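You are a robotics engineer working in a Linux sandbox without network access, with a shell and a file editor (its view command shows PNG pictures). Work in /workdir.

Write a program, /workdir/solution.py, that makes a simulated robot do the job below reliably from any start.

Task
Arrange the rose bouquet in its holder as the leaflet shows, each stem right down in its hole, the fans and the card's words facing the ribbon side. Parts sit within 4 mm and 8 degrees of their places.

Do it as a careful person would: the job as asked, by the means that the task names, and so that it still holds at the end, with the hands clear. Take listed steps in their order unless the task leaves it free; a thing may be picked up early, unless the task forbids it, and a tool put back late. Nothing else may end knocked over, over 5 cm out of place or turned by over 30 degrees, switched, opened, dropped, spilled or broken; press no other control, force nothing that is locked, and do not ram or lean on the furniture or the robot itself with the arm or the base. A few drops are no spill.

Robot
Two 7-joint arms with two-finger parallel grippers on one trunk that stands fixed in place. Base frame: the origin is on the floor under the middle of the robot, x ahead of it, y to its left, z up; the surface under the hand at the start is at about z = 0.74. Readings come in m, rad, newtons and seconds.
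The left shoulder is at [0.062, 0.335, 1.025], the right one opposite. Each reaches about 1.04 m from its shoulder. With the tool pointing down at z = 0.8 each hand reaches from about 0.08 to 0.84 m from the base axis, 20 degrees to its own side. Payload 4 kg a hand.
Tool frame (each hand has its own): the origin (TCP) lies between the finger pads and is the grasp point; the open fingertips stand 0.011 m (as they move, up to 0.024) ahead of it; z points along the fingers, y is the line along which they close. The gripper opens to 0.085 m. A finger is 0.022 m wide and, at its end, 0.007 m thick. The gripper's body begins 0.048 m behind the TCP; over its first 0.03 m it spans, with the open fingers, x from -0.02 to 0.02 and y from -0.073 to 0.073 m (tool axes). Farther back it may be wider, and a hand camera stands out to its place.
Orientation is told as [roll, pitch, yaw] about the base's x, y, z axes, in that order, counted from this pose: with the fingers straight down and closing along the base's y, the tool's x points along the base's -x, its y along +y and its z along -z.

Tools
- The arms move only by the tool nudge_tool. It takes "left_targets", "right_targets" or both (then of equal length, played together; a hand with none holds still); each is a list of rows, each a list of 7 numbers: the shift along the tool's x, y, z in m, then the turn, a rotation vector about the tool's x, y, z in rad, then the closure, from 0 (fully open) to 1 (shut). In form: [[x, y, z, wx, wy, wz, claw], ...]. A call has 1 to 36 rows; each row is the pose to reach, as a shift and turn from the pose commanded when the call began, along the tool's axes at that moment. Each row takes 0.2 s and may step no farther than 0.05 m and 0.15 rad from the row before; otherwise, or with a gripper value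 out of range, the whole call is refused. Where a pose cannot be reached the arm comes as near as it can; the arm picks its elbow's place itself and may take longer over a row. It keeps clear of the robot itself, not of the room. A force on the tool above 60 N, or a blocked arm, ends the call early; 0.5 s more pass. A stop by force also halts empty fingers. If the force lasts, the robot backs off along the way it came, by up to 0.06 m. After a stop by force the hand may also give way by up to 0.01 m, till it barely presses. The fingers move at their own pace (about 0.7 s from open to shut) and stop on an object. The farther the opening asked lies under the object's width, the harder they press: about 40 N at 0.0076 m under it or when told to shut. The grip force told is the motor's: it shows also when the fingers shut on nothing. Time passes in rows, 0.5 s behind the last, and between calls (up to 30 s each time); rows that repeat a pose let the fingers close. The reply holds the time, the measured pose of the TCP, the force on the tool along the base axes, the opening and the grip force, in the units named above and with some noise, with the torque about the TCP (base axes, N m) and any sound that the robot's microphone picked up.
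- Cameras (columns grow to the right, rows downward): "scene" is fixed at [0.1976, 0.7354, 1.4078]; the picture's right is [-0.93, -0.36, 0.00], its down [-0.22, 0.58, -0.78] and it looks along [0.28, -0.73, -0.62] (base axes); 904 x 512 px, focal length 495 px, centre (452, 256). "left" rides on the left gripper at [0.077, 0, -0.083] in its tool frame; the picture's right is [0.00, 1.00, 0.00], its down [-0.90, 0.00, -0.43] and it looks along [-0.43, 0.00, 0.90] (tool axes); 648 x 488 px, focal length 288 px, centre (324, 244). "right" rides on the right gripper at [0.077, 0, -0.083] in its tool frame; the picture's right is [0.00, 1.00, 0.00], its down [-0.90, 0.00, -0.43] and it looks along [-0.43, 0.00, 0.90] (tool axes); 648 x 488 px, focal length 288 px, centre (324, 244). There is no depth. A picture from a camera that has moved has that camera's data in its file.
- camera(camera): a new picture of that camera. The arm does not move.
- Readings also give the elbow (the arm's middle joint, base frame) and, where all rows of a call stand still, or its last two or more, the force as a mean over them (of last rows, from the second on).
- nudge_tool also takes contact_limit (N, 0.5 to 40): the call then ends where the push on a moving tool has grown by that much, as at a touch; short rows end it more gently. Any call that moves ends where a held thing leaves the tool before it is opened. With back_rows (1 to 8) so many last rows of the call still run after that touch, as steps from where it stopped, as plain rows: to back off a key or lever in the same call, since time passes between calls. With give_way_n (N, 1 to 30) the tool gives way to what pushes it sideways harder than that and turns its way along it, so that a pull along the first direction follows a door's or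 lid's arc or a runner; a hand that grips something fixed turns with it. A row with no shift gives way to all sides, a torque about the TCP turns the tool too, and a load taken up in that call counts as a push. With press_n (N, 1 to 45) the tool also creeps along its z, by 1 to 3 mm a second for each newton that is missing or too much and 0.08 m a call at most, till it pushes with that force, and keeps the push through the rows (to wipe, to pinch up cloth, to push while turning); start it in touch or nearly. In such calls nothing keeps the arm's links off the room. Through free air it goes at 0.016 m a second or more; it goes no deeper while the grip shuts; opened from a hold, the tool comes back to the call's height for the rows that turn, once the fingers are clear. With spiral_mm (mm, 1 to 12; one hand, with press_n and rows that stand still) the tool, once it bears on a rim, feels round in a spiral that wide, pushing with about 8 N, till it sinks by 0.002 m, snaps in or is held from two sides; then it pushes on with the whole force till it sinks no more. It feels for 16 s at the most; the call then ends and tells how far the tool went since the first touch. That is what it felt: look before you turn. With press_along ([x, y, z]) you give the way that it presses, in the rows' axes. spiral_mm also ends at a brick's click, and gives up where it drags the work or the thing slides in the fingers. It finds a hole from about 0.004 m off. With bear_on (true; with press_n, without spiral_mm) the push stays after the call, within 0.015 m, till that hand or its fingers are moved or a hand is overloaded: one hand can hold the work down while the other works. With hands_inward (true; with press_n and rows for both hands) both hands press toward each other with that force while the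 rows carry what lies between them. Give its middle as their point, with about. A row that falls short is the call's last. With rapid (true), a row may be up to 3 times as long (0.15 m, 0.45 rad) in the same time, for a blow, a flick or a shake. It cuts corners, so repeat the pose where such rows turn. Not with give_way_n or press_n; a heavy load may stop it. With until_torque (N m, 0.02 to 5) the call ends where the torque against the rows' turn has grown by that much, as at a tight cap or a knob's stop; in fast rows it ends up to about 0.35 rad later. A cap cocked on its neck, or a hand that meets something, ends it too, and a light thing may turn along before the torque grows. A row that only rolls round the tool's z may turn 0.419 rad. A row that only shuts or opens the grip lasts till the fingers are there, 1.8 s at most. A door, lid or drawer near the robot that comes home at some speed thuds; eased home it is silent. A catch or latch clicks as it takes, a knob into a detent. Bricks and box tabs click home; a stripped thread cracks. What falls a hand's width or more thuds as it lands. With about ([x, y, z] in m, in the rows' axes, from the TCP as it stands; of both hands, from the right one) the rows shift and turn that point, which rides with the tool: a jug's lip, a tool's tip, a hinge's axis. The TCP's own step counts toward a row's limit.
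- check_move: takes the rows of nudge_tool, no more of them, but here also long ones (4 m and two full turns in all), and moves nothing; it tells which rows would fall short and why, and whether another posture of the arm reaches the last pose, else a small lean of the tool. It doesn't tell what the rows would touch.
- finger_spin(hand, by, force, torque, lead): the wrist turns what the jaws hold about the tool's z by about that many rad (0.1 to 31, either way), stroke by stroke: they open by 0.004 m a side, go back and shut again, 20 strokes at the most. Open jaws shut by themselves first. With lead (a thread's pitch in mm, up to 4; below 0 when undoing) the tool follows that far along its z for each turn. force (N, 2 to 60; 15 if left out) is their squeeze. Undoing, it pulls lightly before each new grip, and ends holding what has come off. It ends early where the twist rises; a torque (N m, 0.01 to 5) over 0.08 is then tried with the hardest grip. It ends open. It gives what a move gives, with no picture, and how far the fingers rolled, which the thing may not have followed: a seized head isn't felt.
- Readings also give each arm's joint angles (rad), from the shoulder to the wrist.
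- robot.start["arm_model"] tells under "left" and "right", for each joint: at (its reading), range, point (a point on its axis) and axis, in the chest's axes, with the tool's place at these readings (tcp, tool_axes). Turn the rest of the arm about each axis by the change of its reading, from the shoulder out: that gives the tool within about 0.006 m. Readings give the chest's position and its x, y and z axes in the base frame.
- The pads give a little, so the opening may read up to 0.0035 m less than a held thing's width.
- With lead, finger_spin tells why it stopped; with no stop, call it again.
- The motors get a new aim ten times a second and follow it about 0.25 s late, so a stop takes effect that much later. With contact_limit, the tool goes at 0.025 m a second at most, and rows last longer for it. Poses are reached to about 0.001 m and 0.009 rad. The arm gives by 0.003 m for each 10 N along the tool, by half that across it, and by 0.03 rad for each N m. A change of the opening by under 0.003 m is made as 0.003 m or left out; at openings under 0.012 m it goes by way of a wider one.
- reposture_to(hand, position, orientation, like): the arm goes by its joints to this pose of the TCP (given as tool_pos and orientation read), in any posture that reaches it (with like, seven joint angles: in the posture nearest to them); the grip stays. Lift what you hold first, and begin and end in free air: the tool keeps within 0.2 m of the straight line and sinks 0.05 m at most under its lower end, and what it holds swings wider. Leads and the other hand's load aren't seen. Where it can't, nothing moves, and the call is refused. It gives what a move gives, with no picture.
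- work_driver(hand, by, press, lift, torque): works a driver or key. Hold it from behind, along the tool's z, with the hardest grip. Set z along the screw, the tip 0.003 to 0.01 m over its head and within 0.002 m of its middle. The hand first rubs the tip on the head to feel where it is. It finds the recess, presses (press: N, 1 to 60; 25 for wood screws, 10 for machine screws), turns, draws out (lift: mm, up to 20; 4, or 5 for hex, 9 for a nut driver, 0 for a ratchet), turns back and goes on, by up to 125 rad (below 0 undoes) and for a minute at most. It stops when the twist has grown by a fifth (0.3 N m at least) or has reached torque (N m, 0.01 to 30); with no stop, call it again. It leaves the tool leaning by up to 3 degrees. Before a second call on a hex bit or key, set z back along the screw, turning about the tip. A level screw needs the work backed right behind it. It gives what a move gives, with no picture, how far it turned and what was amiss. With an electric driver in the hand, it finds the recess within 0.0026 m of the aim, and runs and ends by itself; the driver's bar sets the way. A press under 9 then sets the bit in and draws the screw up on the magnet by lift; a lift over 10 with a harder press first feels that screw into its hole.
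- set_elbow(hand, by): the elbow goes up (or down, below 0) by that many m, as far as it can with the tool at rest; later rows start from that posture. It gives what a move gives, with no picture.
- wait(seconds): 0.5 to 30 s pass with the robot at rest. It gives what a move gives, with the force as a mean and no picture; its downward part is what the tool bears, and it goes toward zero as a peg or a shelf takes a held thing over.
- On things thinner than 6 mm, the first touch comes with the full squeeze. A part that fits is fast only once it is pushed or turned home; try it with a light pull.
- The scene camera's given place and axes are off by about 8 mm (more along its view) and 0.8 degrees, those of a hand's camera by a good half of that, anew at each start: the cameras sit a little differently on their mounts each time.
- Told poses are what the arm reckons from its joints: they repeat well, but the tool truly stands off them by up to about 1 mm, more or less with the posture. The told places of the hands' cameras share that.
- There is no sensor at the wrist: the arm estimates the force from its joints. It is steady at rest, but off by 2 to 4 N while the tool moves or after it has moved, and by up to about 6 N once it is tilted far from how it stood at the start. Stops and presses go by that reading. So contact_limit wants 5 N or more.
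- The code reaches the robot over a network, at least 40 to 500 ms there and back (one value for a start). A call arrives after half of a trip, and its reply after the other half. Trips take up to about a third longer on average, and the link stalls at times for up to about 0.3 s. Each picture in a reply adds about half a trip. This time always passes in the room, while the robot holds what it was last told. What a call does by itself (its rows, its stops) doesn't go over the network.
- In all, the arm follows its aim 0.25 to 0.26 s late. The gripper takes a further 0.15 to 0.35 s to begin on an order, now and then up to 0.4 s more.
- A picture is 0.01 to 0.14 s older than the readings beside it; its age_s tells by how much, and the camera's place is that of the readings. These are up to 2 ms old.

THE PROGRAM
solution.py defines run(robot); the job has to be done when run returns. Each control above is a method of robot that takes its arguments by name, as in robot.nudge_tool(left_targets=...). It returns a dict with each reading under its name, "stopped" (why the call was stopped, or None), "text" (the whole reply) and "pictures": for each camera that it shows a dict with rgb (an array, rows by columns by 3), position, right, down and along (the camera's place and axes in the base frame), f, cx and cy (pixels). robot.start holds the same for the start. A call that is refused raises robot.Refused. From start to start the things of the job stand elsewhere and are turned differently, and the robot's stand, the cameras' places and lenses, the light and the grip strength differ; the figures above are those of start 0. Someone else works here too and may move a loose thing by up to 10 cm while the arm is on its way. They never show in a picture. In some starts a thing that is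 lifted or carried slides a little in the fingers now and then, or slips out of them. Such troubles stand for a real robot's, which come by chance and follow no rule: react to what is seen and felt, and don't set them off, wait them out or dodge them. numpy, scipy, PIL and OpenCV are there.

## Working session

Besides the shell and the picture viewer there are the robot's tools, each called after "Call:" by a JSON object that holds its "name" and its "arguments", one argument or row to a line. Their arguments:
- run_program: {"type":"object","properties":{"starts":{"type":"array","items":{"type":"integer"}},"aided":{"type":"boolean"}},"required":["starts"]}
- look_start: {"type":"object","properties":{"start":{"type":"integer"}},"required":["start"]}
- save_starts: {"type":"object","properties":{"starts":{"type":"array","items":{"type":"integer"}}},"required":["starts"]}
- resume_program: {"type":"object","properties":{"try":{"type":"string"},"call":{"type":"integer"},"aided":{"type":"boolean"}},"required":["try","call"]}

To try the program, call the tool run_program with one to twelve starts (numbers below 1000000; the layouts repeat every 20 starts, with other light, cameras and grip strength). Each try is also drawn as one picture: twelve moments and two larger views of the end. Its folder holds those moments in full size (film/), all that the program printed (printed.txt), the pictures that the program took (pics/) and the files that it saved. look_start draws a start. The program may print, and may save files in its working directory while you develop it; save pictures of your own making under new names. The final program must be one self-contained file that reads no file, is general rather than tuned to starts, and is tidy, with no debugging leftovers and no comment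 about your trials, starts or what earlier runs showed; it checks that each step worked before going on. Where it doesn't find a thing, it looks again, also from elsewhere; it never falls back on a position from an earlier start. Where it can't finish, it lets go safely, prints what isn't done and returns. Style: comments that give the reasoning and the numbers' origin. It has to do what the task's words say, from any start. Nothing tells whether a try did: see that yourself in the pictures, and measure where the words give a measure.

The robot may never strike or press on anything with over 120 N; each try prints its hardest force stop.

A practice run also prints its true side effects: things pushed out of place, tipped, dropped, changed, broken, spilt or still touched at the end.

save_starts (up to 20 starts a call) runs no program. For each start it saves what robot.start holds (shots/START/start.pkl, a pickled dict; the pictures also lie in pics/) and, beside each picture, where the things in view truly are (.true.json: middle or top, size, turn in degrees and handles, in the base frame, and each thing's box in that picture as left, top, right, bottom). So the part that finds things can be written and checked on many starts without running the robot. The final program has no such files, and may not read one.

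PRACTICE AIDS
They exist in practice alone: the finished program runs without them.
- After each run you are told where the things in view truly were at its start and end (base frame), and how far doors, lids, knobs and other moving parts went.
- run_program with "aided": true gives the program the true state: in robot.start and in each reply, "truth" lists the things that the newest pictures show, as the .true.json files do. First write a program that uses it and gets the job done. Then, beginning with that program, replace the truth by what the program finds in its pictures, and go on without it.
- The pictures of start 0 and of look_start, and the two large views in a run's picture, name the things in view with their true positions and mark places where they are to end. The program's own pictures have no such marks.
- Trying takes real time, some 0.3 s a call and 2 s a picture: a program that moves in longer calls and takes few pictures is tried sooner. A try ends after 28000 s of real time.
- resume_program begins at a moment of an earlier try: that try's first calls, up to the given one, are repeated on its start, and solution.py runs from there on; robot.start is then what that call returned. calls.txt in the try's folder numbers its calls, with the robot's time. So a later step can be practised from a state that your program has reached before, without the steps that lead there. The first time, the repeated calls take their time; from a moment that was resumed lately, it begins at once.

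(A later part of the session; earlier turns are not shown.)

```bash
cd /workdir && cat src/f_scene.py src/g_cell.py
```

```text
# ----------------------------------------------------------------------------------------------
# What is known to be where
# ----------------------------------------------------------------------------------------------

SHOULDERS = Solid.box((-0.3, 0.14), (-0.42, 0.42), (0.5, 1.1))
# Until the table has been seen, all of it is taken as occupied up to the height of the fans, and
# its far side up to that of the leaflet; beyond that come the walls.
UNSEEN = [Solid.box((0.15, 1.5), (-1.5, 1.5), (0.5, TABLE)), Solid.box((0.2, 1.1), (-0.7, 0.7), (TABLE, 0.97)),
          Solid.box((0.7, 1.1), (-0.7, 0.7), (TABLE, 1.02)), Solid.box((1.02, 1.5), (-1.5, 1.5), (0.5, 2.5)),
          Solid.box((-0.5, 1.5), (-1.5, -0.63), (0.5, 2.5))]


class Scene:
    def __init__(self):
        self.table = self.leaflet = self.rack = self.holder = None
        self.slots = arrangement()
        self.loose = []        # the parts that are neither in their slots nor in a hand
        self.stands = []

    def parts(self):
        return self.loose + [slot.part for slot in self.slots if slot.part]

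    def open_slots(self):
        return [slot for slot in self.slots if not slot.part]

    def next_slots(self, kind=None):
        """The open slots of the earliest step, or of the earliest that needs this kind of part."""
        slots = [slot for slot in self.open_slots() if kind in (None, slot.kind)]
        return [slot for slot in slots if slot.step == slots[0].step]

    def open_holes(self):
        return [slot for slot in self.open_slots() if slot.depth and (not slot.foam or slot.foam.part)]

    def solids(self, *without):
        if not self.holder:
            return [SHOULDERS] + UNSEEN
        things = [self.table, self.leaflet, self.rack, self.holder] + self.parts()
        return [SHOULDERS] + self.stands + [solid for thing in things if thing not in without for solid in thing.solids()]

    def base(self, slot):
        return self.rack if slot.in_rack else self.holder

    def missing(self):
        """How many parts of each kind are neither in their slots nor surely known to lie somewhere."""
        return (collections.Counter(slot.kind for slot in self.open_slots())
                - collections.Counter(part.kind for part in self.loose if part.certain))

    def goal(self, slot):
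        """The pose of the slot's part when it is right down."""
        return self.base(slot).place @ pose(slot.mouth - slot.depth * Z)

    def heads(self, without=None):
        return [part.middle for part in self.loose if part.kind in ROSES and part.certain and part is not without]

    def find_furniture(self, views):
        """Finds the table, the leaflet, the rack and the holder, or follows them if they are known."""
        survey = Survey(views)
        table = self.table or survey.find_table()
        survey.confine(table)
        leaflet = survey.find_leaflet()
        if self.holder:
            self.leaflet = leaflet if leaflet.score > 0.3 else self.leaflet
            survey.explain_leaflet(self.leaflet)
            self.follow(survey, self.rack)
            self.follow(survey, self.holder)
            return
        survey.explain_leaflet(leaflet)
        rack, holder = survey.find_rack(), survey.find_holder()
        for kind, thing in zip((TABLE_TOP, LEAFLET, RACK, HOLDER), (table, leaflet, rack, holder)):
            if not thing or thing.score < 0.2:
                raise Setback(f"the {kind.name} is not to be seen")
        self.table, self.leaflet, self.rack, self.holder = table, leaflet, rack, holder

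    def survey(self, views):
        survey = Survey(views, firm=self.solids(*[part for part in self.parts() if part.kind not in STRIPS]))
        survey.confine(self.table)
        survey.explain_leaflet(self.leaflet)
        return survey

    # ---- the holder and the rack

    def put(self, base, place):
        """Takes note that the holder or the rack stands here, with all that stands in it."""
        floor = base.solids()[-1]
        for part in self.parts():
            if part.standing and floor.distance(np.r_[part.place[:2, 3], TABLE]) < 0.015:
                part.place = place @ inverse(base.place) @ part.place
        base.place = place

    def looks(self, base):
        """The holder is taken as one thing with the strips in it, and with the roses, which hide much of it."""
        filled = [slot for slot in self.slots if slot.part and base is self.holder]
        edges = lattice(np.linspace(-0.1, 0.1, 9), [-0.019, 0.019], 0)
        marks = [Mark("green", 0.5, slot.mouth + edges) for slot in filled if slot.kind in STRIPS]
        for kind in ROSES:
            heads = [carry(inverse(base.place) @ slot.part.place, kind.marks[0].points[::3]) for slot in filled if slot.kind is kind]
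            marks += [Mark(kind.marks[0].colour, 0.3 * len(heads), np.vstack(heads))] if heads else []
        return replace(base.kind, marks=base.kind.marks + marks)

    def follow(self, survey, base):
        """Looks whether the holder or the rack fits the pictures much better somewhere else, and returns whether it does."""
        looks, place = self.looks(base), base.place
        steps, yaw = np.arange(-0.12, 0.125, 0.012), np.arctan2(place[1, 0], place[0, 0])
        here = survey.refine(looks, place, [0.002, 0.002, 0], [0, 0, 0.01])
        if here.score > 0.25 and length(here.middle - base.middle) < 0.005:
            return False
        found = survey.find_level(looks, place[:3, 3] + lattice(steps, steps, 0), yaw + np.arange(-42, 43, 6) * DEG, 4)
        corners = lattice([-0.1, 0.1], [-0.07, 0.07], 0)
        moved = found.score > max(0.25, survey.agreement(looks.marks, place) + 0.15) and \
            length(carry(found.place, corners) - carry(place, corners)).max() > 0.005
        if moved:
            self.put(base, found.place)
        return moved

    def parking(self, kind):
        """The holes of the rack that have nothing near them, as slots for a part of this kind."""
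        others = [solid for other in self.loose for solid in other.solids()]
        rooms = clearance(carry(self.rack.place, RACK_HOLES)[:, None] + np.outer([0.03, 0.06, 0.1], Z), others)
        return [Slot(0, f"{kind.name} in the rack", kind, hole + RACK_DEPTH * Z, RACK_DEPTH, in_rack=True) for hole in RACK_HOLES[rooms > 0.03]]

    def measure_holes(self, survey):
        """Sets the holder by its sockets or other holes, and each open hole by its dark dot. Returns the slots that were seen."""
        self.put(self.holder, survey.refine(self.looks(self.holder), self.holder.place, [0.002, 0.002, 0], [0, 0, 0.01]).place)
        dots, found = [dark_dots(view) for view in survey.views], {}
        for slot in self.open_holes():
            mouth = carry(self.holder.place, slot.mouth)
            spots = [view.on_level(pixels, mouth[2]) for view, pixels in zip(survey.views, dots) if len(pixels)]
            spots = np.reshape([some[np.argmin(length(some - mouth))] for some in spots], (-1, 3))
            spots = spots[length(spots - mouth) < 0.006]
            if len(spots):
                agreeing = length(spots - np.median(spots, 0)) < 0.0015
                if agreeing.any():
                    found[slot] = spots[agreeing].mean(0)
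        sockets = [spot for slot, spot in found.items() if slot.kind is FAN]
        if len(sockets) == 2:
            axes = frame(Z, sockets[1] - sockets[0])
            self.put(self.holder, pose(np.mean(sockets, 0) - axes @ SOCKETS.mean(0), axes))
        elif found:
            shifts = [spot - carry(self.holder.place, slot.mouth) for slot, spot in found.items()]
            self.put(self.holder, shifted(self.holder.place, np.median(shifts, 0)))
        for slot, spot in found.items():
            slot.mouth = carry(inverse(self.holder.place), spot)
        return list(found)

    def fills(self, part, slot):
        """Whether the part is in this slot, by the task's measures. A flower may lean by the play in its hole."""
        off = inverse(self.goal(slot)) @ part.place
        facing = (off @ spun(np.array(part.kind.turns)))[:, 0, 0].max()
        return (part.kind is slot.kind and (part.standing or not slot.depth) and length(off[:3, 3]) < 0.004
                and off[2, 2] > np.cos(12 * DEG) and (facing > np.cos(8 * DEG) or part.kind not in SHEETS + STRIPS))

    def check_slot(self, survey, slot, seen):
        """Whether the slot's part is to be seen in its place, or None if it is hidden."""
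        part = slot.part
        if part.kind in STRIPS:
            holes = [other for other in self.slots if other.foam is slot]
            return any(hole.part for hole in holes) or sum(hole in seen for hole in holes) >= 2
        own = survey.of(part, self.solids(part))
        facing = [abs(unit(view.eye - part.middle) @ part.place[:3, 1]) for view in own.views]
        if not own.views or part.kind in SHEETS and max(facing) < 0.3:
            return None
        fit = own.refit(part)
        if fit.score < 0.1 or part.kind is CARD and own.words_in_front(fit.place) < -0.01:
            return False
        part.place = fit.place
        return True

    # ---- the loose parts

    def still_there(self, part, view):
        """Whether a picture from close by shows anything but bare wood where the part is thought to be.
        Its colour can't be asked for: the hand's shadow may turn it black."""
        return Survey([view]).rate(part.kind.marks[:1], 1, part.place[None])[0] > -0.45

    def take_stock(self, survey, wanted, kinds=None):
        """Fits the wanted ones of the loose parts anew, and seeks those that are missing or in doubt: all,
        or those of these kinds. Each part that is settled is taken out of the evidence for the next."""
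        holes = survey.holes() if any(slot.kind in STRIPS for slot in self.open_slots()) else None
        survey.explain(self.holder.solids()[:-1 if self.slots[2].part else None], HOLDER.colours)
        for part in self.parts():
            if part.certain and part not in wanted:
                survey.explain(part.solids(), part.kind.colours, 1)
        for part in sorted(wanted, key=lambda part: (not part.standing, part.kind in ROSES, -part.score)):
            own = survey.of(part, self.solids(part))
            if len(own.views) > 1 and part.kind in STRIPS:
                part.score = 0
            elif len(own.views) > 1:
                fit = own.refit(part, self.heads(part))
                if fit.certain:
                    part.place, part.score = fit.place, fit.score
                elif fit.score < 0.1 or not part.standing:      # one in a hole may just show poorly
                    part.score = fit.score
            if part.certain:
                survey.explain(part.solids(), part.kind.colours, 0)
        missing = collections.Counter(kind for kind in self.missing().elements() if not kinds or kind in kinds)
        if missing:
            self.seek(survey, missing, holes)
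        for part in self.loose:
            if part.kind is CARD and survey.words_in_front(part.place) < 0:
                part.place = part.place @ spun(np.pi)
        for slot in self.open_slots():
            slot.part = next((part for part in self.loose if part.certain and self.fills(part, slot)), None)
            self.loose = [part for part in self.loose if part is not slot.part]

    def seek(self, survey, missing, foam_holes):
        """The large things come first, since they could pass for the small ones and not the other way round."""
        holes = np.vstack([carry(self.rack.place, RACK_HOLES)] + [self.goal(slot)[:3, 3] for slot in self.open_holes()])

        def take(part, faint=False):
            """Lists a find in place of the nearest doubted part of its kind. A faint one is listed as in doubt."""
            own = part and survey.of(part, [])
            if not part or len(own.views) < 2:
                return False
            part.score = own.verdict(part.kind, part.kind.marks, part.place)
            old = min((old for old in self.loose if old.kind is part.kind and not old.certain),
                      key=lambda old: length(old.middle - part.middle), default=None)
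            if part.certain or faint and not old and part.score > part.kind.sure / 2:
                part.laid = old.laid if old else 0
                self.loose = [other for other in self.loose if other is not old] + [part]
                missing[part.kind] -= 1
                survey.explain(part.solids(), part.kind.colours, 2 if part.standing or part.kind in SHEETS else 0)
                survey.firm += part.solids() if part.kind in STRIPS else []
                if part.kind is FAN and part.standing:
                    self.stands.append(FAN_STAND.at(part.place))
            return part.certain

        for kind in STRIPS[::-1]:
            if missing[kind] > 0:
                known = [solid for part in self.parts() if part.kind in STRIPS and part.certain for solid in part.solids()]
                take(survey.find_upright_strip(kind, foam_holes[clearance(foam_holes[:, None], known) > 0.006]))
        for kind in STRIPS[::-1]:
            if missing[kind] > 0:
                take(survey.find_toppled_strip(kind, [part.place for part in self.loose if part.kind is kind]))
        for kind in [FAN] * missing[FAN] + [CARD] * missing[CARD]:
            upright = survey.find_fan() if kind is FAN else survey.find_card(holes)
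            # One that lies is sought only when the roses are known, some of which could pass for it.
            plain = upright and upright.score > 0.75 or any(missing[other] > 0 for other in ROSES)
            take(upright if plain else survey.best_of([upright, survey.find_fallen(kind)]))
        draft = survey.draft()
        heads = [head for kind in ROSES if missing[kind] > 0 for head in draft.find_heads(kind, missing[kind], holes)]
        middles = np.reshape(self.heads() + [head.middle for head in heads], (-1, 3))
        for rose in heads:
            if rose.standing:
                take(rose)
        for rose in survey.find_stems([head for head in heads if not head.standing], middles):
            take(rose, faint=True)
        for _ in range(missing[EUCALYPTUS]):
            take(survey.find_sprig(holes, middles))


# ----------------------------------------------------------------------------------------------
# Moving about and looking
# ----------------------------------------------------------------------------------------------

# A target is put 11 degrees beside the tool's z: in the middle of what the fingers leave free.
SIGHT = np.array([-np.sin(11 * DEG), 0, np.cos(11 * DEG)])


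class Cell:
    """Both arms, and how they get about among the things on the table."""

    def __init__(self, robot):
        self.robot, self.scene = robot, Scene()
        readings = dict(robot.start)
        self.left, self.right = Arm(robot, "left", readings), Arm(robot, "right", readings)

    def other(self, arm):
        return self.right if arm is self.left else self.left

    def resting_posture(self, arm):
        """Drawn back and swung to the arm's own side, high over the table."""
        swing = np.sign(arm.shoulder[1] * arm.joint_axes[0, 2]) * 0.35
        return np.r_[swing, HIGH_POSTURE, np.clip(arm.angles[6], -2, 2)]

    def unfold(self):
        """Brings both arms from whatever posture they start in to the elbow-up one."""
        for arm in (self.right, self.left):
            arm.glide(shifted(arm.tool, Z * max(0, 1.12 - arm.tool[2, 3])))
            arm.reposture(self.resting_posture(arm))

    def reach(self, arm, goal, make_way=True):
        """Takes the arm to a posture, if there is a way; the other arm makes way if it has to."""
        other = self.other(arm)
        way = None
        if arm.room(goal[None], other.solids())[0] > 0.03 or not make_way:
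            way = arm.route(goal, self.scene.solids() + other.solids())
        if way is None and make_way and self.rest(other):
            way = arm.route(goal, self.scene.solids() + other.solids())
        if way is not None:
            arm.follow(way, self.scene.solids())
        return way is not None

    def travel(self, arm, goal, make_way=True):
        if not self.reach(arm, goal, make_way):
            arm.glide(shifted(arm.tool, Z * np.clip(1.1 - arm.tool[2, 3], 0, 0.04)), 0.005, contact_limit=TOUCH)
            raise Setback(f"no clear way for the {arm.side} arm")

    def rest(self, arm):
        posture = self.resting_posture(arm)
        return np.abs(posture - arm.angles).max() < 0.3 or self.reach(arm, posture, make_way=False)

    def begin(self, arm, visit):
        """Takes the arm to where a visit begins. Visits are planned with the other arm out of the way."""
        self.rest(self.other(arm))
        self.travel(arm, visit.posture)

    def snap(self, arm):
        picture = self.robot.camera(camera=arm.side)["pictures"][arm.side]
        own = [solid.at(arm.tool) for solid in finger_solids(arm.width) + HAND_SOLIDS[:1]]
        own += arm.load.solids(arm.tool @ arm.hold) if arm.load else []
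        return View(picture, arm, own + self.other(arm).solids())

    def viewpoint(self, arm, target, azimuth, slope, distance, solids):
        """A posture that looks at the target from about this side, slope and distance, or None.

        The picture is best upright, with the fingers beyond the target; where the arm can't do
        that, it is rolled, and then the viewpoint is shifted.
        """
        shifts = itertools.product((0, 0.2, -0.2, 0.4), (1, 0.85, 1.2, 1.4), (0, 0.3, -0.3), np.arange(-3, 5) * np.pi / 4)
        costs, tools = [], []
        for steeper, farther, aside, roll in shifts:
            outward = heading(azimuth + aside, min(slope + steeper, 1.55))
            axes = frame(-outward, -Z) @ turn(roll * Z) @ frame(SIGHT, X).T
            tools.append(pose(target + outward * distance * farther - axes @ CAMERA_PLACE, axes))
            costs.append(4 * abs(steeper) + 3 * abs(farther - 1) + 2 * abs(aside) + 0.35 * abs(roll))
        for batch in np.array_split(np.argsort(costs), 12):
            postures, reached = arm.solve(np.array(tools)[batch])
            if reached.any():
                postures, cost = postures[reached], np.array(costs)[batch][reached]
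                cost += 0.15 * np.abs(postures - arm.angles).max(1) + 100 * (arm.room(postures, solids) < 0.025)
                if cost.min() < 100:
                    return postures[np.argmin(cost)]
        return None

    def round_about(self, arm, target, slope, distance, count):
        """Sights from all sides of the target, turned so that the least is in their way."""
        solids = [solid for solid in self.scene.solids() if solid.distance(target) > 0.01]
        facing = np.arctan2(*(arm.shoulder - target)[1::-1])
        rings = [facing + (share + np.arange(count)) * 2 * np.pi / count for share in (0, 0.5, 0.25, 0.75)]
        azimuths = min(rings, key=lambda ring: sum(any(solid.hides(target + distance * heading(azimuth, slope), target)
                                                       for solid in solids) for azimuth in ring))
        return [(target, azimuth, slope, distance) for azimuth in azimuths]

    def look(self, arm, sights):
        """Pictures from these (target, azimuth, slope, distance), in the order that winds the wrist least.
        If the arm can't get two of them, the other one helps."""
        views = []
        for looker in (arm, self.other(arm)):
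            postures = [self.viewpoint(looker, *sight, self.scene.solids()) for sight in sights]
            postures = sorted((p for p in postures if p is not None), key=lambda p: p[6])
            if postures and abs(postures[-1][6] - looker.angles[6]) < abs(postures[0][6] - looker.angles[6]):
                postures.reverse()
            views += [self.snap(looker) for posture in postures if self.reach(looker, posture)]
            if len(views) > 1:
                return views
        raise Setback("neither camera can get a look")


def overview(middle, phase=0.0):
    """Sights that cover half the table. The slanting ones tell heights; the steep ones see between
    the things, and they aim apart, without which the camera's mount could not be told from them."""
    ring = [(middle, phase + n * np.pi / 3, 57 * DEG, 0.42) for n in range(6)]
    offsets = [[0.08, 0.13, 0], [-0.08, -0.13, 0], [0.1, -0.1, 0], [-0.1, 0.1, 0]]
    return ring + [(middle + offset, phase + azimuth * DEG, 80 * DEG, 0.38) for offset, azimuth in zip(offsets, (90, 270, 180, 0))]
```

Call:
{"name": "run_program", "arguments": {
  "starts": [124,125,126,127,128,129],
  "aided": true
}}

```text
start 124: the program ran to its end; ended at 3316 s after 2040 calls; force stops 0; side effects: none; picture: runs/025_start124/film.png
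truly, at the start (base frame, m): bouquet holder middle [0.388, -0.081, 0.775], turned -163.0 degrees; low foam strip middle [0.307, 0.232, 0.77], turned -95.0 degrees; medium foam strip middle [0.381, 0.226, 0.78], turned -95.0 degrees; tall foam strip middle [0.455, 0.219, 0.79], turned -95.0 degrees; short rose middle [0.254, -0.284, 0.755], turned -20.0 degrees; short rose middle [0.3, -0.38, 0.802], turned -90.0 degrees; short rose middle [0.282, -0.508, 0.755], turned 126.0 degrees; short rose middle [0.378, -0.267, 0.768], turned 123.0 degrees; short rose middle [0.377, -0.38, 0.802], turned -90.0 degrees; short rose middle [0.377, -0.458, 0.802], turned -90.0 degrees; short rose middle [0.49, -0.325, 0.763], turned 170.0 degrees; short rose middle [0.453, -0.379, 0.802], turned -90.0 degrees; short rose middle [0.472, -0.513, 0.755], turned 81.0 degrees; eucalyptus sprig middle [0.586, -0.5, 0.755], turned -22.0 degrees; eucalyptus sprig middle [0.532, -0.378, 0.827], turned -90.0 degrees; card pick middle [0.526, -0.46, 0.828], turned -90.0 degrees
truly, at the end (base frame, m): bouquet holder middle [0.388, -0.081, 0.775], turned -163.0 degrees; low foam strip middle [0.374, -0.027, 0.768], turned 17.0 degrees; medium foam strip middle [0.385, -0.074, 0.778], turned 17.0 degrees; tall foam strip middle [0.402, -0.121, 0.788], turned 17.0 degrees; short rose middle [0.424, -0.012, 0.808], turned -108.0 degrees; short rose middle [0.322, -0.041, 0.808], turned -25.0 degrees; short rose middle [0.362, -0.082, 0.828], turned -29.0 degrees; short rose middle [0.411, -0.065, 0.828], turned -42.0 degrees; short rose middle [0.372, -0.026, 0.808], turned -41.0 degrees; short rose middle [0.459, -0.053, 0.828], turned -90.0 degrees; short rose middle [0.357, -0.135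, 0.848], turned -73.0 degrees; short rose middle [0.312, -0.097, 0.828], turned -30.0 degrees; short rose middle [0.444, -0.106, 0.848], turned 13.0 degrees; eucalyptus sprig middle [0.486, -0.093, 0.873], turned -126.0 degrees; eucalyptus sprig middle [0.317, -0.143, 0.873], turned -72.0 degrees; card pick middle [0.4, -0.123, 0.874], turned -164.0 degrees
1236: the fan is no longer in the left hand
1344: the fingers shut to 0 mm on the fan
1353: no part for the fan in socket 1 is to be seen
1462: the fingers shut to 0 mm on the fan
1488: the fingers shut to 0 mm on the fan
1538: the fingers shut to 0 mm on the fan
1549: no part for the fan in socket 1 is to be seen
1730: the fingers shut to 0 mm on the fan
1757: the fingers shut to 0 mm on the fan
1781: the fingers shut to 0 mm on the fan
1790: no part for the fan in socket 1 is to be seen
1906: the fingers shut to 0 mm on the fan
ABORTED
real 2132 cpu 451 pics 423

start 125: the program ran to its end; ended at 2250 s after 1282 calls; force stops 0; side effects: none; picture: runs/025_start125/film.png
truly, at the start (base frame, m): bouquet holder middle [0.495, 0.103, 0.775], turned 7.0 degrees; low foam strip middle [0.32, 0.271, 0.77], turned 85.0 degrees; medium foam strip middle [0.427, 0.353, 0.78], turned -96.0 degrees; tall foam strip middle [0.528, 0.471, 0.789], turned 84.0 degrees; short rose middle [0.311, -0.096, 0.756], turned 98.0 degrees; short rose middle [0.344, -0.231, 0.802], turned -89.0 degrees; short rose middle [0.345, -0.309, 0.802], turned -89.0 degrees; short rose middle [0.419, -0.151, 0.802], turned -89.0 degrees; short rose middle [0.421, -0.231, 0.802], turned -89.0 degrees; short rose middle [0.454, -0.287, 0.764], turned 8.0 degrees; short rose middle [0.497, -0.15, 0.802],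 turned -89.0 degrees; short rose middle [0.498, -0.227, 0.802], turned -89.0 degrees; short rose middle [0.549, -0.408, 0.755], turned -8.0 degrees; eucalyptus sprig middle [0.558, -0.111, 0.766], turned 49.0 degrees; eucalyptus sprig middle [0.576, -0.227, 0.827], turned -89.0 degrees; card pick middle [0.571, -0.309, 0.828], turned -90.0 degrees
truly, at the end (base frame, m): bouquet holder middle [0.495, 0.103, 0.775], turned 7.0 degrees; low foam strip middle [0.501, 0.046, 0.768], turned -173.0 degrees; medium foam strip middle [0.495, 0.095, 0.778], turned -173.0 degrees; tall foam strip middle [0.49, 0.142, 0.788], turned 7.0 degrees; short rose middle [0.449, 0.04, 0.808], turned 87.0 degrees; short rose middle [0.553, 0.053, 0.808], turned -75.0 degrees; short rose middle [0.522, 0.099, 0.828], turned -54.0 degrees; short rose middle [0.499, 0.047, 0.808], turned -85.0 degrees; short rose middle [0.468, 0.092, 0.828], turned -121.0 degrees; short rose middle [0.445, 0.139, 0.848], turned 86.0 degrees; short rose middle [0.416, 0.084, 0.828], turned -25.0 degrees; short rose middle [0.574, 0.105, 0.828], turned -99.0 degrees; short rose middle [0.534, 0.146, 0.848], turned -128.0 degrees; eucalyptus sprig middle [0.58, 0.156, 0.873], turned -65.0 degrees; eucalyptus sprig middle [0.399, 0.129, 0.873], turned -58.0 degrees; card pick middle [0.492, 0.144, 0.874], turned 7.0 degrees
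real 1454 cpu 242 pics 247

start 126: the program ran to its end; ended at 1990 s after 1234 calls; force stops 0; side effects: none; picture: runs/025_start126/film.png
truly, at the start (base frame, m): bouquet holder middle [0.522, -0.076, 0.775], turned -162.0 degrees; low foam strip middle [0.404, 0.219, 0.77], turned -98.0 degrees; medium foam strip middle [0.477, 0.176, 0.78], turned 87.0 degrees; tall foam strip middle [0.551, 0.199, 0.79], turned -98.0 degrees; short rose middle [0.356, -0.302, 0.76], turned -159.0 degrees; short rose middle [0.396, -0.38, 0.802], turned -90.0 degrees; short rose middle [0.369, -0.5, 0.758], turned 50.0 degrees; short rose middle [0.422, -0.301, 0.767], turned 17.0 degrees; short rose middle [0.474, -0.381, 0.802], turned -90.0 degrees; short rose middle [0.492, -0.482, 0.77], turned -2.0 degrees; short rose middle [0.534, -0.258, 0.763], turned -35.0 degrees; short rose middle [0.552, -0.381, 0.802], turned -90.0 degrees; short rose middle [0.552, -0.459, 0.802], turned -90.0 degrees; eucalyptus sprig middle [0.693, -0.285, 0.755], turned -4.0 degrees; eucalyptus sprig middle [0.686, -0.424, 0.755], turned 37.0 degrees; card pick middle [0.626, -0.459, 0.828], turned -90.0 degrees
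truly, at the end (base frame, m): bouquet holder middle [0.522, -0.076, 0.775], turned -162.0 degrees; low foam strip middle [0.505, -0.022, 0.768], turned 18.0 degrees; medium foam strip middle [0.52, -0.069, 0.778], turned -162.0 degrees; tall foam strip middle [0.535, -0.116, 0.788], turned -162.0 degrees; short rose middle [0.455, -0.04, 0.808], turned 106.0 degrees; short rose middle [0.553, -0.005, 0.808], turned -59.0 degrees; short rose middle [0.545, -0.059, 0.828], turned -126.0 degrees; short rose middle [0.494, -0.076, 0.828], turned 109.0 degrees; short rose middle [0.506, -0.023, 0.808], turned -45.0 degrees; short rose middle [0.489, -0.13, 0.848], turned -152.0 degrees; short rose middle [0.577, -0.101, 0.848], turned -128.0 degrees; short rose middle [0.592, -0.044, 0.828], turned -74.0 degrees; short rose middle [0.447, -0.092, 0.828], turned -30.0 degrees; eucalyptus sprig middle [0.617, -0.087, 0.873], turned 121.0 degrees; eucalyptus sprig middle [0.446, -0.143, 0.873], turned 89.0 degrees; card pick middle [0.536, -0.117, 0.874], turned -162.0 degrees
real 1267 cpu 183 pics 240

start 127: the program ran to its end; ended at 3403 s after 1866 calls; force stops 0; side effects: none; picture: runs/025_start127/film.png
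truly, at the start (base frame, m): bouquet holder middle [0.456, -0.069, 0.775], turned 164.0 degrees; low foam strip middle [0.318, 0.169, 0.77], turned -86.0 degrees; medium foam strip middle [0.412, 0.196, 0.78], turned -92.0 degrees; tall foam strip middle [0.492, 0.289, 0.79], turned 88.0 degrees; short rose middle [0.457, -0.231, 0.766], turned -8.0 degrees; short rose middle [0.39, -0.297, 0.763], turned -104.0 degrees; short rose middle [0.361, -0.412, 0.802], turned -90.0 degrees; short rose middle [0.436, -0.257, 0.802], turned -90.0 degrees; short rose middle [0.438, -0.332, 0.802], turned -90.0 degrees; short rose middle [0.434, -0.412, 0.802], turned -89.0 degrees; short rose middle [0.509, -0.253, 0.802], turned -93.0 degrees; short rose middle [0.543, -0.275, 0.805], turned -69.0 degrees; short rose middle [0.613, -0.4, 0.773], turned -84.0 degrees; eucalyptus sprig middle [0.581, -0.211, 0.758], turned -11.0 degrees; eucalyptus sprig middle [0.65, -0.329, 0.765], turned -62.0 degrees; card pick middle [0.587, -0.413, 0.828], turned -89.0 degrees
truly, at the end (base frame, m): bouquet holder middle [0.456, -0.069, 0.775], turned 164.0 degrees; low foam strip middle [0.473, -0.015, 0.768], turned -16.0 degrees; medium foam strip middle [0.46, -0.061, 0.778], turned -16.0 degrees; tall foam strip middle [0.446, -0.109, 0.788], turned -16.0 degrees; short rose middle [0.525, -0.029, 0.808], turned 33.0 degrees; short rose middle [0.424, -0.003, 0.808], turned -45.0 degrees; short rose middle [0.474, -0.015, 0.808], turned -25.0 degrees; short rose middle [0.486, -0.07, 0.828], turned -31.0 degrees; short rose middle [0.436, -0.055, 0.828], turned -136.0 degrees; short rose middle [0.534, -0.084, 0.828], turned -97.0 degrees; short rose middle [0.386, -0.041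, 0.828], turned -61.0 degrees; short rose middle [0.489, -0.121, 0.848], turned 69.0 degrees; short rose middle [0.4, -0.097, 0.848], turned 23.0 degrees; eucalyptus sprig middle [0.357, -0.086, 0.873], turned -52.0 degrees; eucalyptus sprig middle [0.531, -0.131, 0.873], turned 56.0 degrees; card pick middle [0.445, -0.111, 0.874], turned 164.0 degrees
139: the holes of the low strip are not to be seen in the hand
152: the holes of the low strip are not to be seen in the hand
153: the holes of the low strip are not to be seen in the hand
154: the holes of the low strip are not to be seen in the hand
228: the low strip did not go down
238: the holes of the low strip are not to be seen in the hand
239: the holes of the low strip are not to be seen in the hand
240: the holes of the low strip are not to be seen in the hand
1485: the fingers met something on their way to the eucalyptus sprig
1512: the fingers met something on their way to the eucalyptus sprig
real 2394 cpu 571 pics 371

start 128: the program ran to its end; ended at 2568 s after 1476 calls; force stops 0; side effects: none; picture: runs/025_start128/film.png
truly, at the start (base frame, m): bouquet holder middle [0.46, 0.063, 0.775], turned 10.0 degrees; low foam strip middle [0.343, 0.341, 0.77], turned -89.0 degrees; medium foam strip middle [0.417, 0.341, 0.78], turned -89.0 degrees; tall foam strip middle [0.491, 0.342, 0.79], turned -89.0 degrees; short rose middle [0.306, -0.166, 0.755], turned 21.0 degrees; short rose middle [0.353, -0.277, 0.802], turned -84.0 degrees; short rose middle [0.361, -0.354, 0.802], turned -84.0 degrees; short rose middle [0.369, -0.063, 0.756], turned 86.0 degrees; short rose middle [0.43, -0.269, 0.802], turned -84.0 degrees; short rose middle [0.438, -0.347, 0.802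], turned -84.0 degrees; short rose middle [0.501, -0.185, 0.802], turned -84.0 degrees; short rose middle [0.51, -0.259, 0.802], turned -81.0 degrees; short rose middle [0.531, -0.27, 0.805], turned -59.0 degrees; eucalyptus sprig middle [0.58, -0.175, 0.827], turned -84.0 degrees; eucalyptus sprig middle [0.587, -0.253, 0.827], turned -84.0 degrees; card pick middle [0.59, -0.332, 0.828], turned -84.0 degrees
truly, at the end (base frame, m): bouquet holder middle [0.46, 0.063, 0.775], turned 10.0 degrees; low foam strip middle [0.47, 0.008, 0.768], turned -170.0 degrees; medium foam strip middle [0.462, 0.056, 0.778], turned -171.0 degrees; tall foam strip middle [0.454, 0.104, 0.788], turned 10.0 degrees; short rose middle [0.42, -0.002, 0.808], turned 155.0 degrees; short rose middle [0.523, 0.016, 0.808], turned -52.0 degrees; short rose middle [0.469, 0.009, 0.808], turned -36.0 degrees; short rose middle [0.487, 0.061, 0.828], turned -71.0 degrees; short rose middle [0.435, 0.053, 0.828], turned 26.0 degrees; short rose middle [0.41, 0.095, 0.848], turned 9.0 degrees; short rose middle [0.384, 0.042, 0.828], turned -21.0 degrees; short rose middle [0.54, 0.067, 0.828], turned 9.0 degrees; short rose middle [0.501, 0.111, 0.848], turned 63.0 degrees; eucalyptus sprig middle [0.368, 0.092, 0.873], turned -44.0 degrees; eucalyptus sprig middle [0.545, 0.121, 0.873], turned -20.0 degrees; card pick middle [0.456, 0.106, 0.874], turned 9.0 degrees
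707: the white rose is no longer in the right hand
real 1530 cpu 236 pics 297

start 129: the program ran to its end; ended at 3566 s after 1996 calls; force stops 0; side effects: none; picture: runs/025_start129/film.png
truly, at the start (base frame, m): bouquet holder middle [0.486, 0.152, 0.775], turned 3.0 degrees; low foam strip middle [0.311, 0.43, 0.768], turned 101.0 degrees; medium foam strip middle [0.428, 0.397, 0.78], turned -89.0 degrees; tall foam strip middle [0.502, 0.399, 0.79], turned -89.0 degrees; short rose middle [0.353, -0.061, 0.766], turned 84.0 degrees; short rose middle [0.385, -0.141, 0.765], turned 164.0 degrees; short rose middle [0.366, -0.323, 0.756], turned -88.0 degrees; short rose middle [0.425, -0.1, 0.802], turned -91.0 degrees; short rose middle [0.428, -0.179, 0.802], turned -93.0 degrees; short rose middle [0.452, -0.241, 0.768], turned 159.0 degrees; short rose middle [0.536, -0.042, 0.756], turned -57.0 degrees; short rose middle [0.503, -0.178, 0.802], turned -90.0 degrees; short rose middle [0.53, -0.275, 0.77], turned 161.0 degrees; eucalyptus sprig middle [0.626, -0.056, 0.755], turned -177.0 degrees; eucalyptus sprig middle [0.582, -0.179, 0.827], turned -90.0 degrees; card pick middle [0.581, -0.26, 0.828], turned -90.0 degrees
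truly, at the end (base frame, m): bouquet holder middle [0.487, 0.152, 0.775], turned 2.0 degrees; low foam strip middle [0.491, 0.094, 0.768], turned 2.0 degrees; medium foam strip middle [0.488, 0.143, 0.778], turned -178.0 degrees; tall foam strip middle [0.484, 0.193, 0.788], turned -178.0 degrees; short rose middle [0.437, 0.091, 0.808], turned 164.0 degrees; short rose middle [0.541, 0.095, 0.808], turned 135.0 degrees; short rose middle [0.461, 0.143, 0.828], turned 33.0 degrees; short rose middle [0.513, 0.146, 0.828], turned -26.0 degrees; short rose middle [0.492, 0.096, 0.808], turned -81.0 degrees; short rose middle [0.439, 0.193, 0.848], turned 54.0 degrees; short rose middle [0.565, 0.148, 0.828], turned -150.0 degrees; short rose middle [0.409, 0.141, 0.828], turned -36.0 degrees; short rose middle [0.531, 0.196, 0.848], turned -160.0 degrees; eucalyptus sprig middle [0.391, 0.187, 0.873], turned 76.0 degrees; eucalyptus sprig middle [0.576, 0.199, 0.873], turned -52.0 degrees; card pick middle [0.484, 0.192, 0.874], turned 3.0 degrees
1304: the eucalyptus sprig in hole 1 of the back row did not go down
1465: the stem of the fan is not to be seen in the hand
1480: the stem of the fan is not to be seen in the hand
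1495: the stem of the fan is not to be seen in the hand
1516: the stem of the fan is not to be seen in the hand
1547: the stem of the fan is not to be seen in the hand
1562: the stem of the fan is not to be seen in the hand
1574: the stem of the fan is not to be seen in the hand
1592: the stem of the fan is not to be seen in the hand
1766: the fingers shut to 0 mm on the fan
1784: no part for the fan in socket 2 can be gripped
real 2724 cpu 832 pics 397
```

```bash
cd /workdir && cat tr.sh && ./tr.sh 025_start124 1150 1360 190
```

```text
#!/bin/bash
# tr.sh RUN from to : trace lines between two call numbers
awk -v a=$2 -v b=$3 '{ if ($1 ~ /^[0-9]+$/) c=$1; if (c>=a && c<=b) print }' runs/$1/trace.txt | sed 's/   */ /g' | grep -v repos | sed "s/stopped in row/STOP/; s/(.* hand): the force on the tool changed.*//" | cut -c1-${4:-170}
1153 2001.8 < still_there True 0.00 fan@[0.55 0.156 0.843] t1 s0.85 [0.0s]
1154 2005.5 l nudge 6.0 [0.5487 0.155 0.922 ] F [ 1. -0.5 0.5] w15.5 g0 
1155 2007.7 l nudge 6.0 [0.5483 0.1549 0.9104] F [ 0.8 -1.1 0.4] w15.5 g0 
1157 2010.4 l nudge [0.5487 0.1547 0.9106] F [ 1. -1.2 -0.1] w4.1 g24 
1158 2014.1 > gauge_stem 
1173 2035.9 < find_held 0.93 pics [1167, 1169, 1171, 1173] [0.9s]
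1173 2035.9 < gauge_stem tip [-1.1 -0.4 0.8] tilt [2.6 1.2] fan@[0.49 0.092 1.026] t3 s0.00 [1.6s]
1173 2035.9 > seat fan in socket 2 goal [ 0.3474 -0.1725 0.78 ]
1180 2051.3 < follow holder moved False 0.40 pics [1180] [0.0s]
1181 2058.3 l nudge 6.0 [ 0.3532 -0.1681 0.9787] F [ 0.7 0.2 -0.1] w4.1 g23 
1182 2059.3 l nudge 6.0 [ 0.3532 -0.1681 0.979 ] F [ 0.7 0.2 -0.1] w4.1 g24 
1184 2064.8 l nudge 6.0 [ 0.3528 -0.1682 0.9568] F [ 0.2 -0.1 -0.5] w4.1 g24 
1185 2068.5 l nudge 7.0 [ 0.3522 -0.1681 0.9377] F [-1. -0.4 2. ] w4.1 g24 STOP 15 
1186 2069.5 > let_go off [-0.3 0.1 -3.8] mm
1187 2071.0 l nudge [ 0.3523 -0.1677 0.9384] F [-0.5 -0.2 0.4] w12.9 g0 
1188 2074.0 > choose 1
1188 2074.0 < choose left fan@[0.522 0.27 0.843] t3 s0.81 slant 15 w0.004 cost 0.8 -> fan in socket 1 [0.5s]
1188 2074.0 > inspect left
1197 2083.4 < follow holder moved False 0.50 pics [1191, 1194, 1197] [0.1s]
1197 2083.4 < measure_holes holde@[ 0.389 -0.082 0.775] t0 s0.59 err[ 1.3 -0.5 0. ] tt0 15:[ 0.2 -0. ] [0.1s]
1197 2083.4 > look_closely left fan@[0.522 0.27 0.843] t3 s0.81
1209 2098.8 > take_stock pics [1200, 1203, 1209]
1209 2098.8 < take_stock 1 loose
 fan@[0.525 0.267 0.843] t0 s0.84 [0.1s]
1209 2098.8 > choose 1
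1209 2098.8 < choose left fan@[0.525 0.267 0.843] t0 s0.84 slant 15 w0.004 cost 0.8 -> fan in socket 1 [0.5s]
1209 2098.8 > pick fan [0.5245 0.2635 0.9101]
1210 2100.9 l nudge [0.4816 0.2336 1.0341] F [-0.3 -0.6 -0.4] w15.9 g0 
1214 2104.7 < still_there True 0.00 fan@[0.525 0.267 0.843] t0 s0.84 [0.1s]
1215 2108.4 l nudge 6.0 [0.5244 0.2606 0.9211] F [ 0.1 -1. 0.3] w15.9 g0 
1216 2110.7 l nudge 6.0 [0.5242 0.2631 0.9102] F [1.4 0. 0. ] w15.9 g0 
1218 2113.4 l nudge [0.5247 0.2628 0.9106] F [ 1.3 -0.3 0.2] w4.1 g24 
1219 2117.0 > gauge_stem 
1232 2138.6 l nudge [0.5519 0.2394 1.0879] F [ 0.6 -1. -0.2] w0.0 g22 STOP 12 (left hand): the held thing left the tool; the comma
1233 2139.7 l wait [0.5518 0.2393 1.0879] F [ 0.3 -1.1 -0.4] w0.0 g22 
1234 2140.9 l wait [0.5518 0.2393 1.088 ] F [ 0.4 -1.2 -0.3] w0.0 g22 
1235 2142.0 l wait [0.5518 0.2393 1.088 ] F [ 0.4 -1.1 -0.4] w0.0 g23 
1236 2143.2 l wait [0.5518 0.2393 1.0879] F [ 0.4 -1.1 -0.4] w0.0 g23 
1236 2143.2 ! SETBACK gauge_stem the fan is no longer in the left hand
1236 2143.2 PRINT Setback: the fan is no longer in the left hand
1237 2144.3 l wait [0.5518 0.2393 1.0879] F [ 0.4 -1.1 -0.4] w0.0 g22 
1238 2145.5 l wait [0.5518 0.2393 1.0879] F [ 0.4 -1.2 -0.4] w0.0 g22 
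1239 2146.6 l wait [0.5518 0.2393 1.0879] F [ 0.3 -1.1 -0.4] w0.0 g23 
1240 2147.8 l wait [0.5518 0.2393 1.088 ] F [ 0.3 -1.3 -0.4] w0.0 g23 
1240 2147.8 > survey_table 
1303 2206.5 < follow rack moved False 0.89 pics [1243, 1246, 1249, 1252, 1255, 1258, 1261, 1267, 1270, 1273, 1276, 1279, 1282, 1285, 1288, 1291, 1294, 1297, 1300, 1303] [0.1s]
1303 2206.5 < follow holder moved False 0.52 pics [1243, 1246, 1249, 1252, 1255, 1258, 1261, 1267, 1270, 1273, 1276, 1279, 1282, 1285, 1288, 1291, 1294, 1297, 1300, 1303] [0.6s]
1303 2206.5 > take_stock pics [1243, 1246, 1249, 1252, 1255, 1258, 1261, 1267, 1270, 1273, 1276, 1279, 1282, 1285, 1288, 1291, 1294, 1297, 1300, 1303]
1303 2206.5 < take_stock 1 loose
 NEW fan@[ 0.45 -0.1 0.844] t17 s0.71 [3.7s]
1303 2206.5 > choose 1
1303 2206.5 < choose right fan@[ 0.45 -0.1 0.844] t17 s0.71 slant 0 w0.004 cost 2.0 -> fan in socket 1 [0.8s]
1303 2206.5 > inspect right
1312 2223.3 < follow holder moved False 0.52 pics [1306, 1309, 1312] [0.1s]
1312 2223.3 < measure_holes holde@[ 0.388 -0.081 0.775] t0 s0.59 err[-0. -0.5 0. ] tt0 15:[ 0.2 -0. ] [0.1s]
1312 2223.3 > look_closely right fan@[ 0.449 -0.1 0.844] t17 s0.71
1324 2238.9 > take_stock pics [1315, 1318, 1324]
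1324 2238.9 < take_stock 1 loose [0.1s]
1324 2238.9 > choose 1
1324 2238.9 < choose right fan@[ 0.449 -0.1 0.844] t17 s0.71 slant 0 w0.004 cost 2.0 -> fan in socket 1 [0.4s]
1324 2238.9 > pick fan [ 0.4365 -0.0767 0.9331]
1325 2240.9 r nudge [ 0.4438 -0.0713 1.0417] F [-0.9 -2.7 -0.1] w15.9 g0 
1334 2249.2 < still_there True 0.00 fan@[ 0.449 -0.1 0.844] t17 s0.71 [0.1s]
1335 2253.0 r nudge 6.0 [ 0.4348 -0.0736 0.9437] F [-0.2 -0.9 1.5] w15.9 g0 
1336 2255.2 r nudge 6.0 [ 0.4366 -0.0765 0.9333] F [-0.7 -1.9 1.6] w15.9 g0 
1338 2258.1 r nudge [ 0.4367 -0.0764 0.9335] F [-0.5 -1.7 1.1] w0.0 g22 
1339 2259.3 r wait [ 0.4367 -0.0764 0.9335] F [-0.5 -1.7 1.1] w0.0 g23 
1340 2260.4 r wait [ 0.4367 -0.0764 0.9335] F [-0.4 -1.6 1.1] w0.0 g22 
1341 2261.6 r wait [ 0.4367 -0.0764 0.9335] F [-0.5 -1.6 1. ] w0.0 g23 
1342 2262.8 r wait [ 0.4367 -0.0764 0.9335] F [-0.4 -1.7 1.1] w0.0 g23 
1343 2264.4 r nudge [ 0.4367 -0.0764 0.9335] F [-0.4 -1.7 1.1] w15.9 g0 
1344 2266.4 ! SETBACK pick the fingers shut to 0 mm on the fan
1344 2266.4 PRINT Setback: the fingers shut to 0 mm on the fan
1344 2266.4 > look_closely right fan@[ 0.449 -0.1 0.844] t17 s0.00
1353 2277.4 > take_stock pics [1347, 1350, 1353]
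1353 2277.4 < take_stock 1 loose
 fan@[ 0.449 -0.1 0.844] t17 s0.00 [1.0s]
1353 2277.4 > choose 0
1353 2277.4 < choose None [0.0s]
1353 2277.4 PRINT Setback: no part for the fan in socket 1 is to be seen
1353 2277.4 > survey_table 
```

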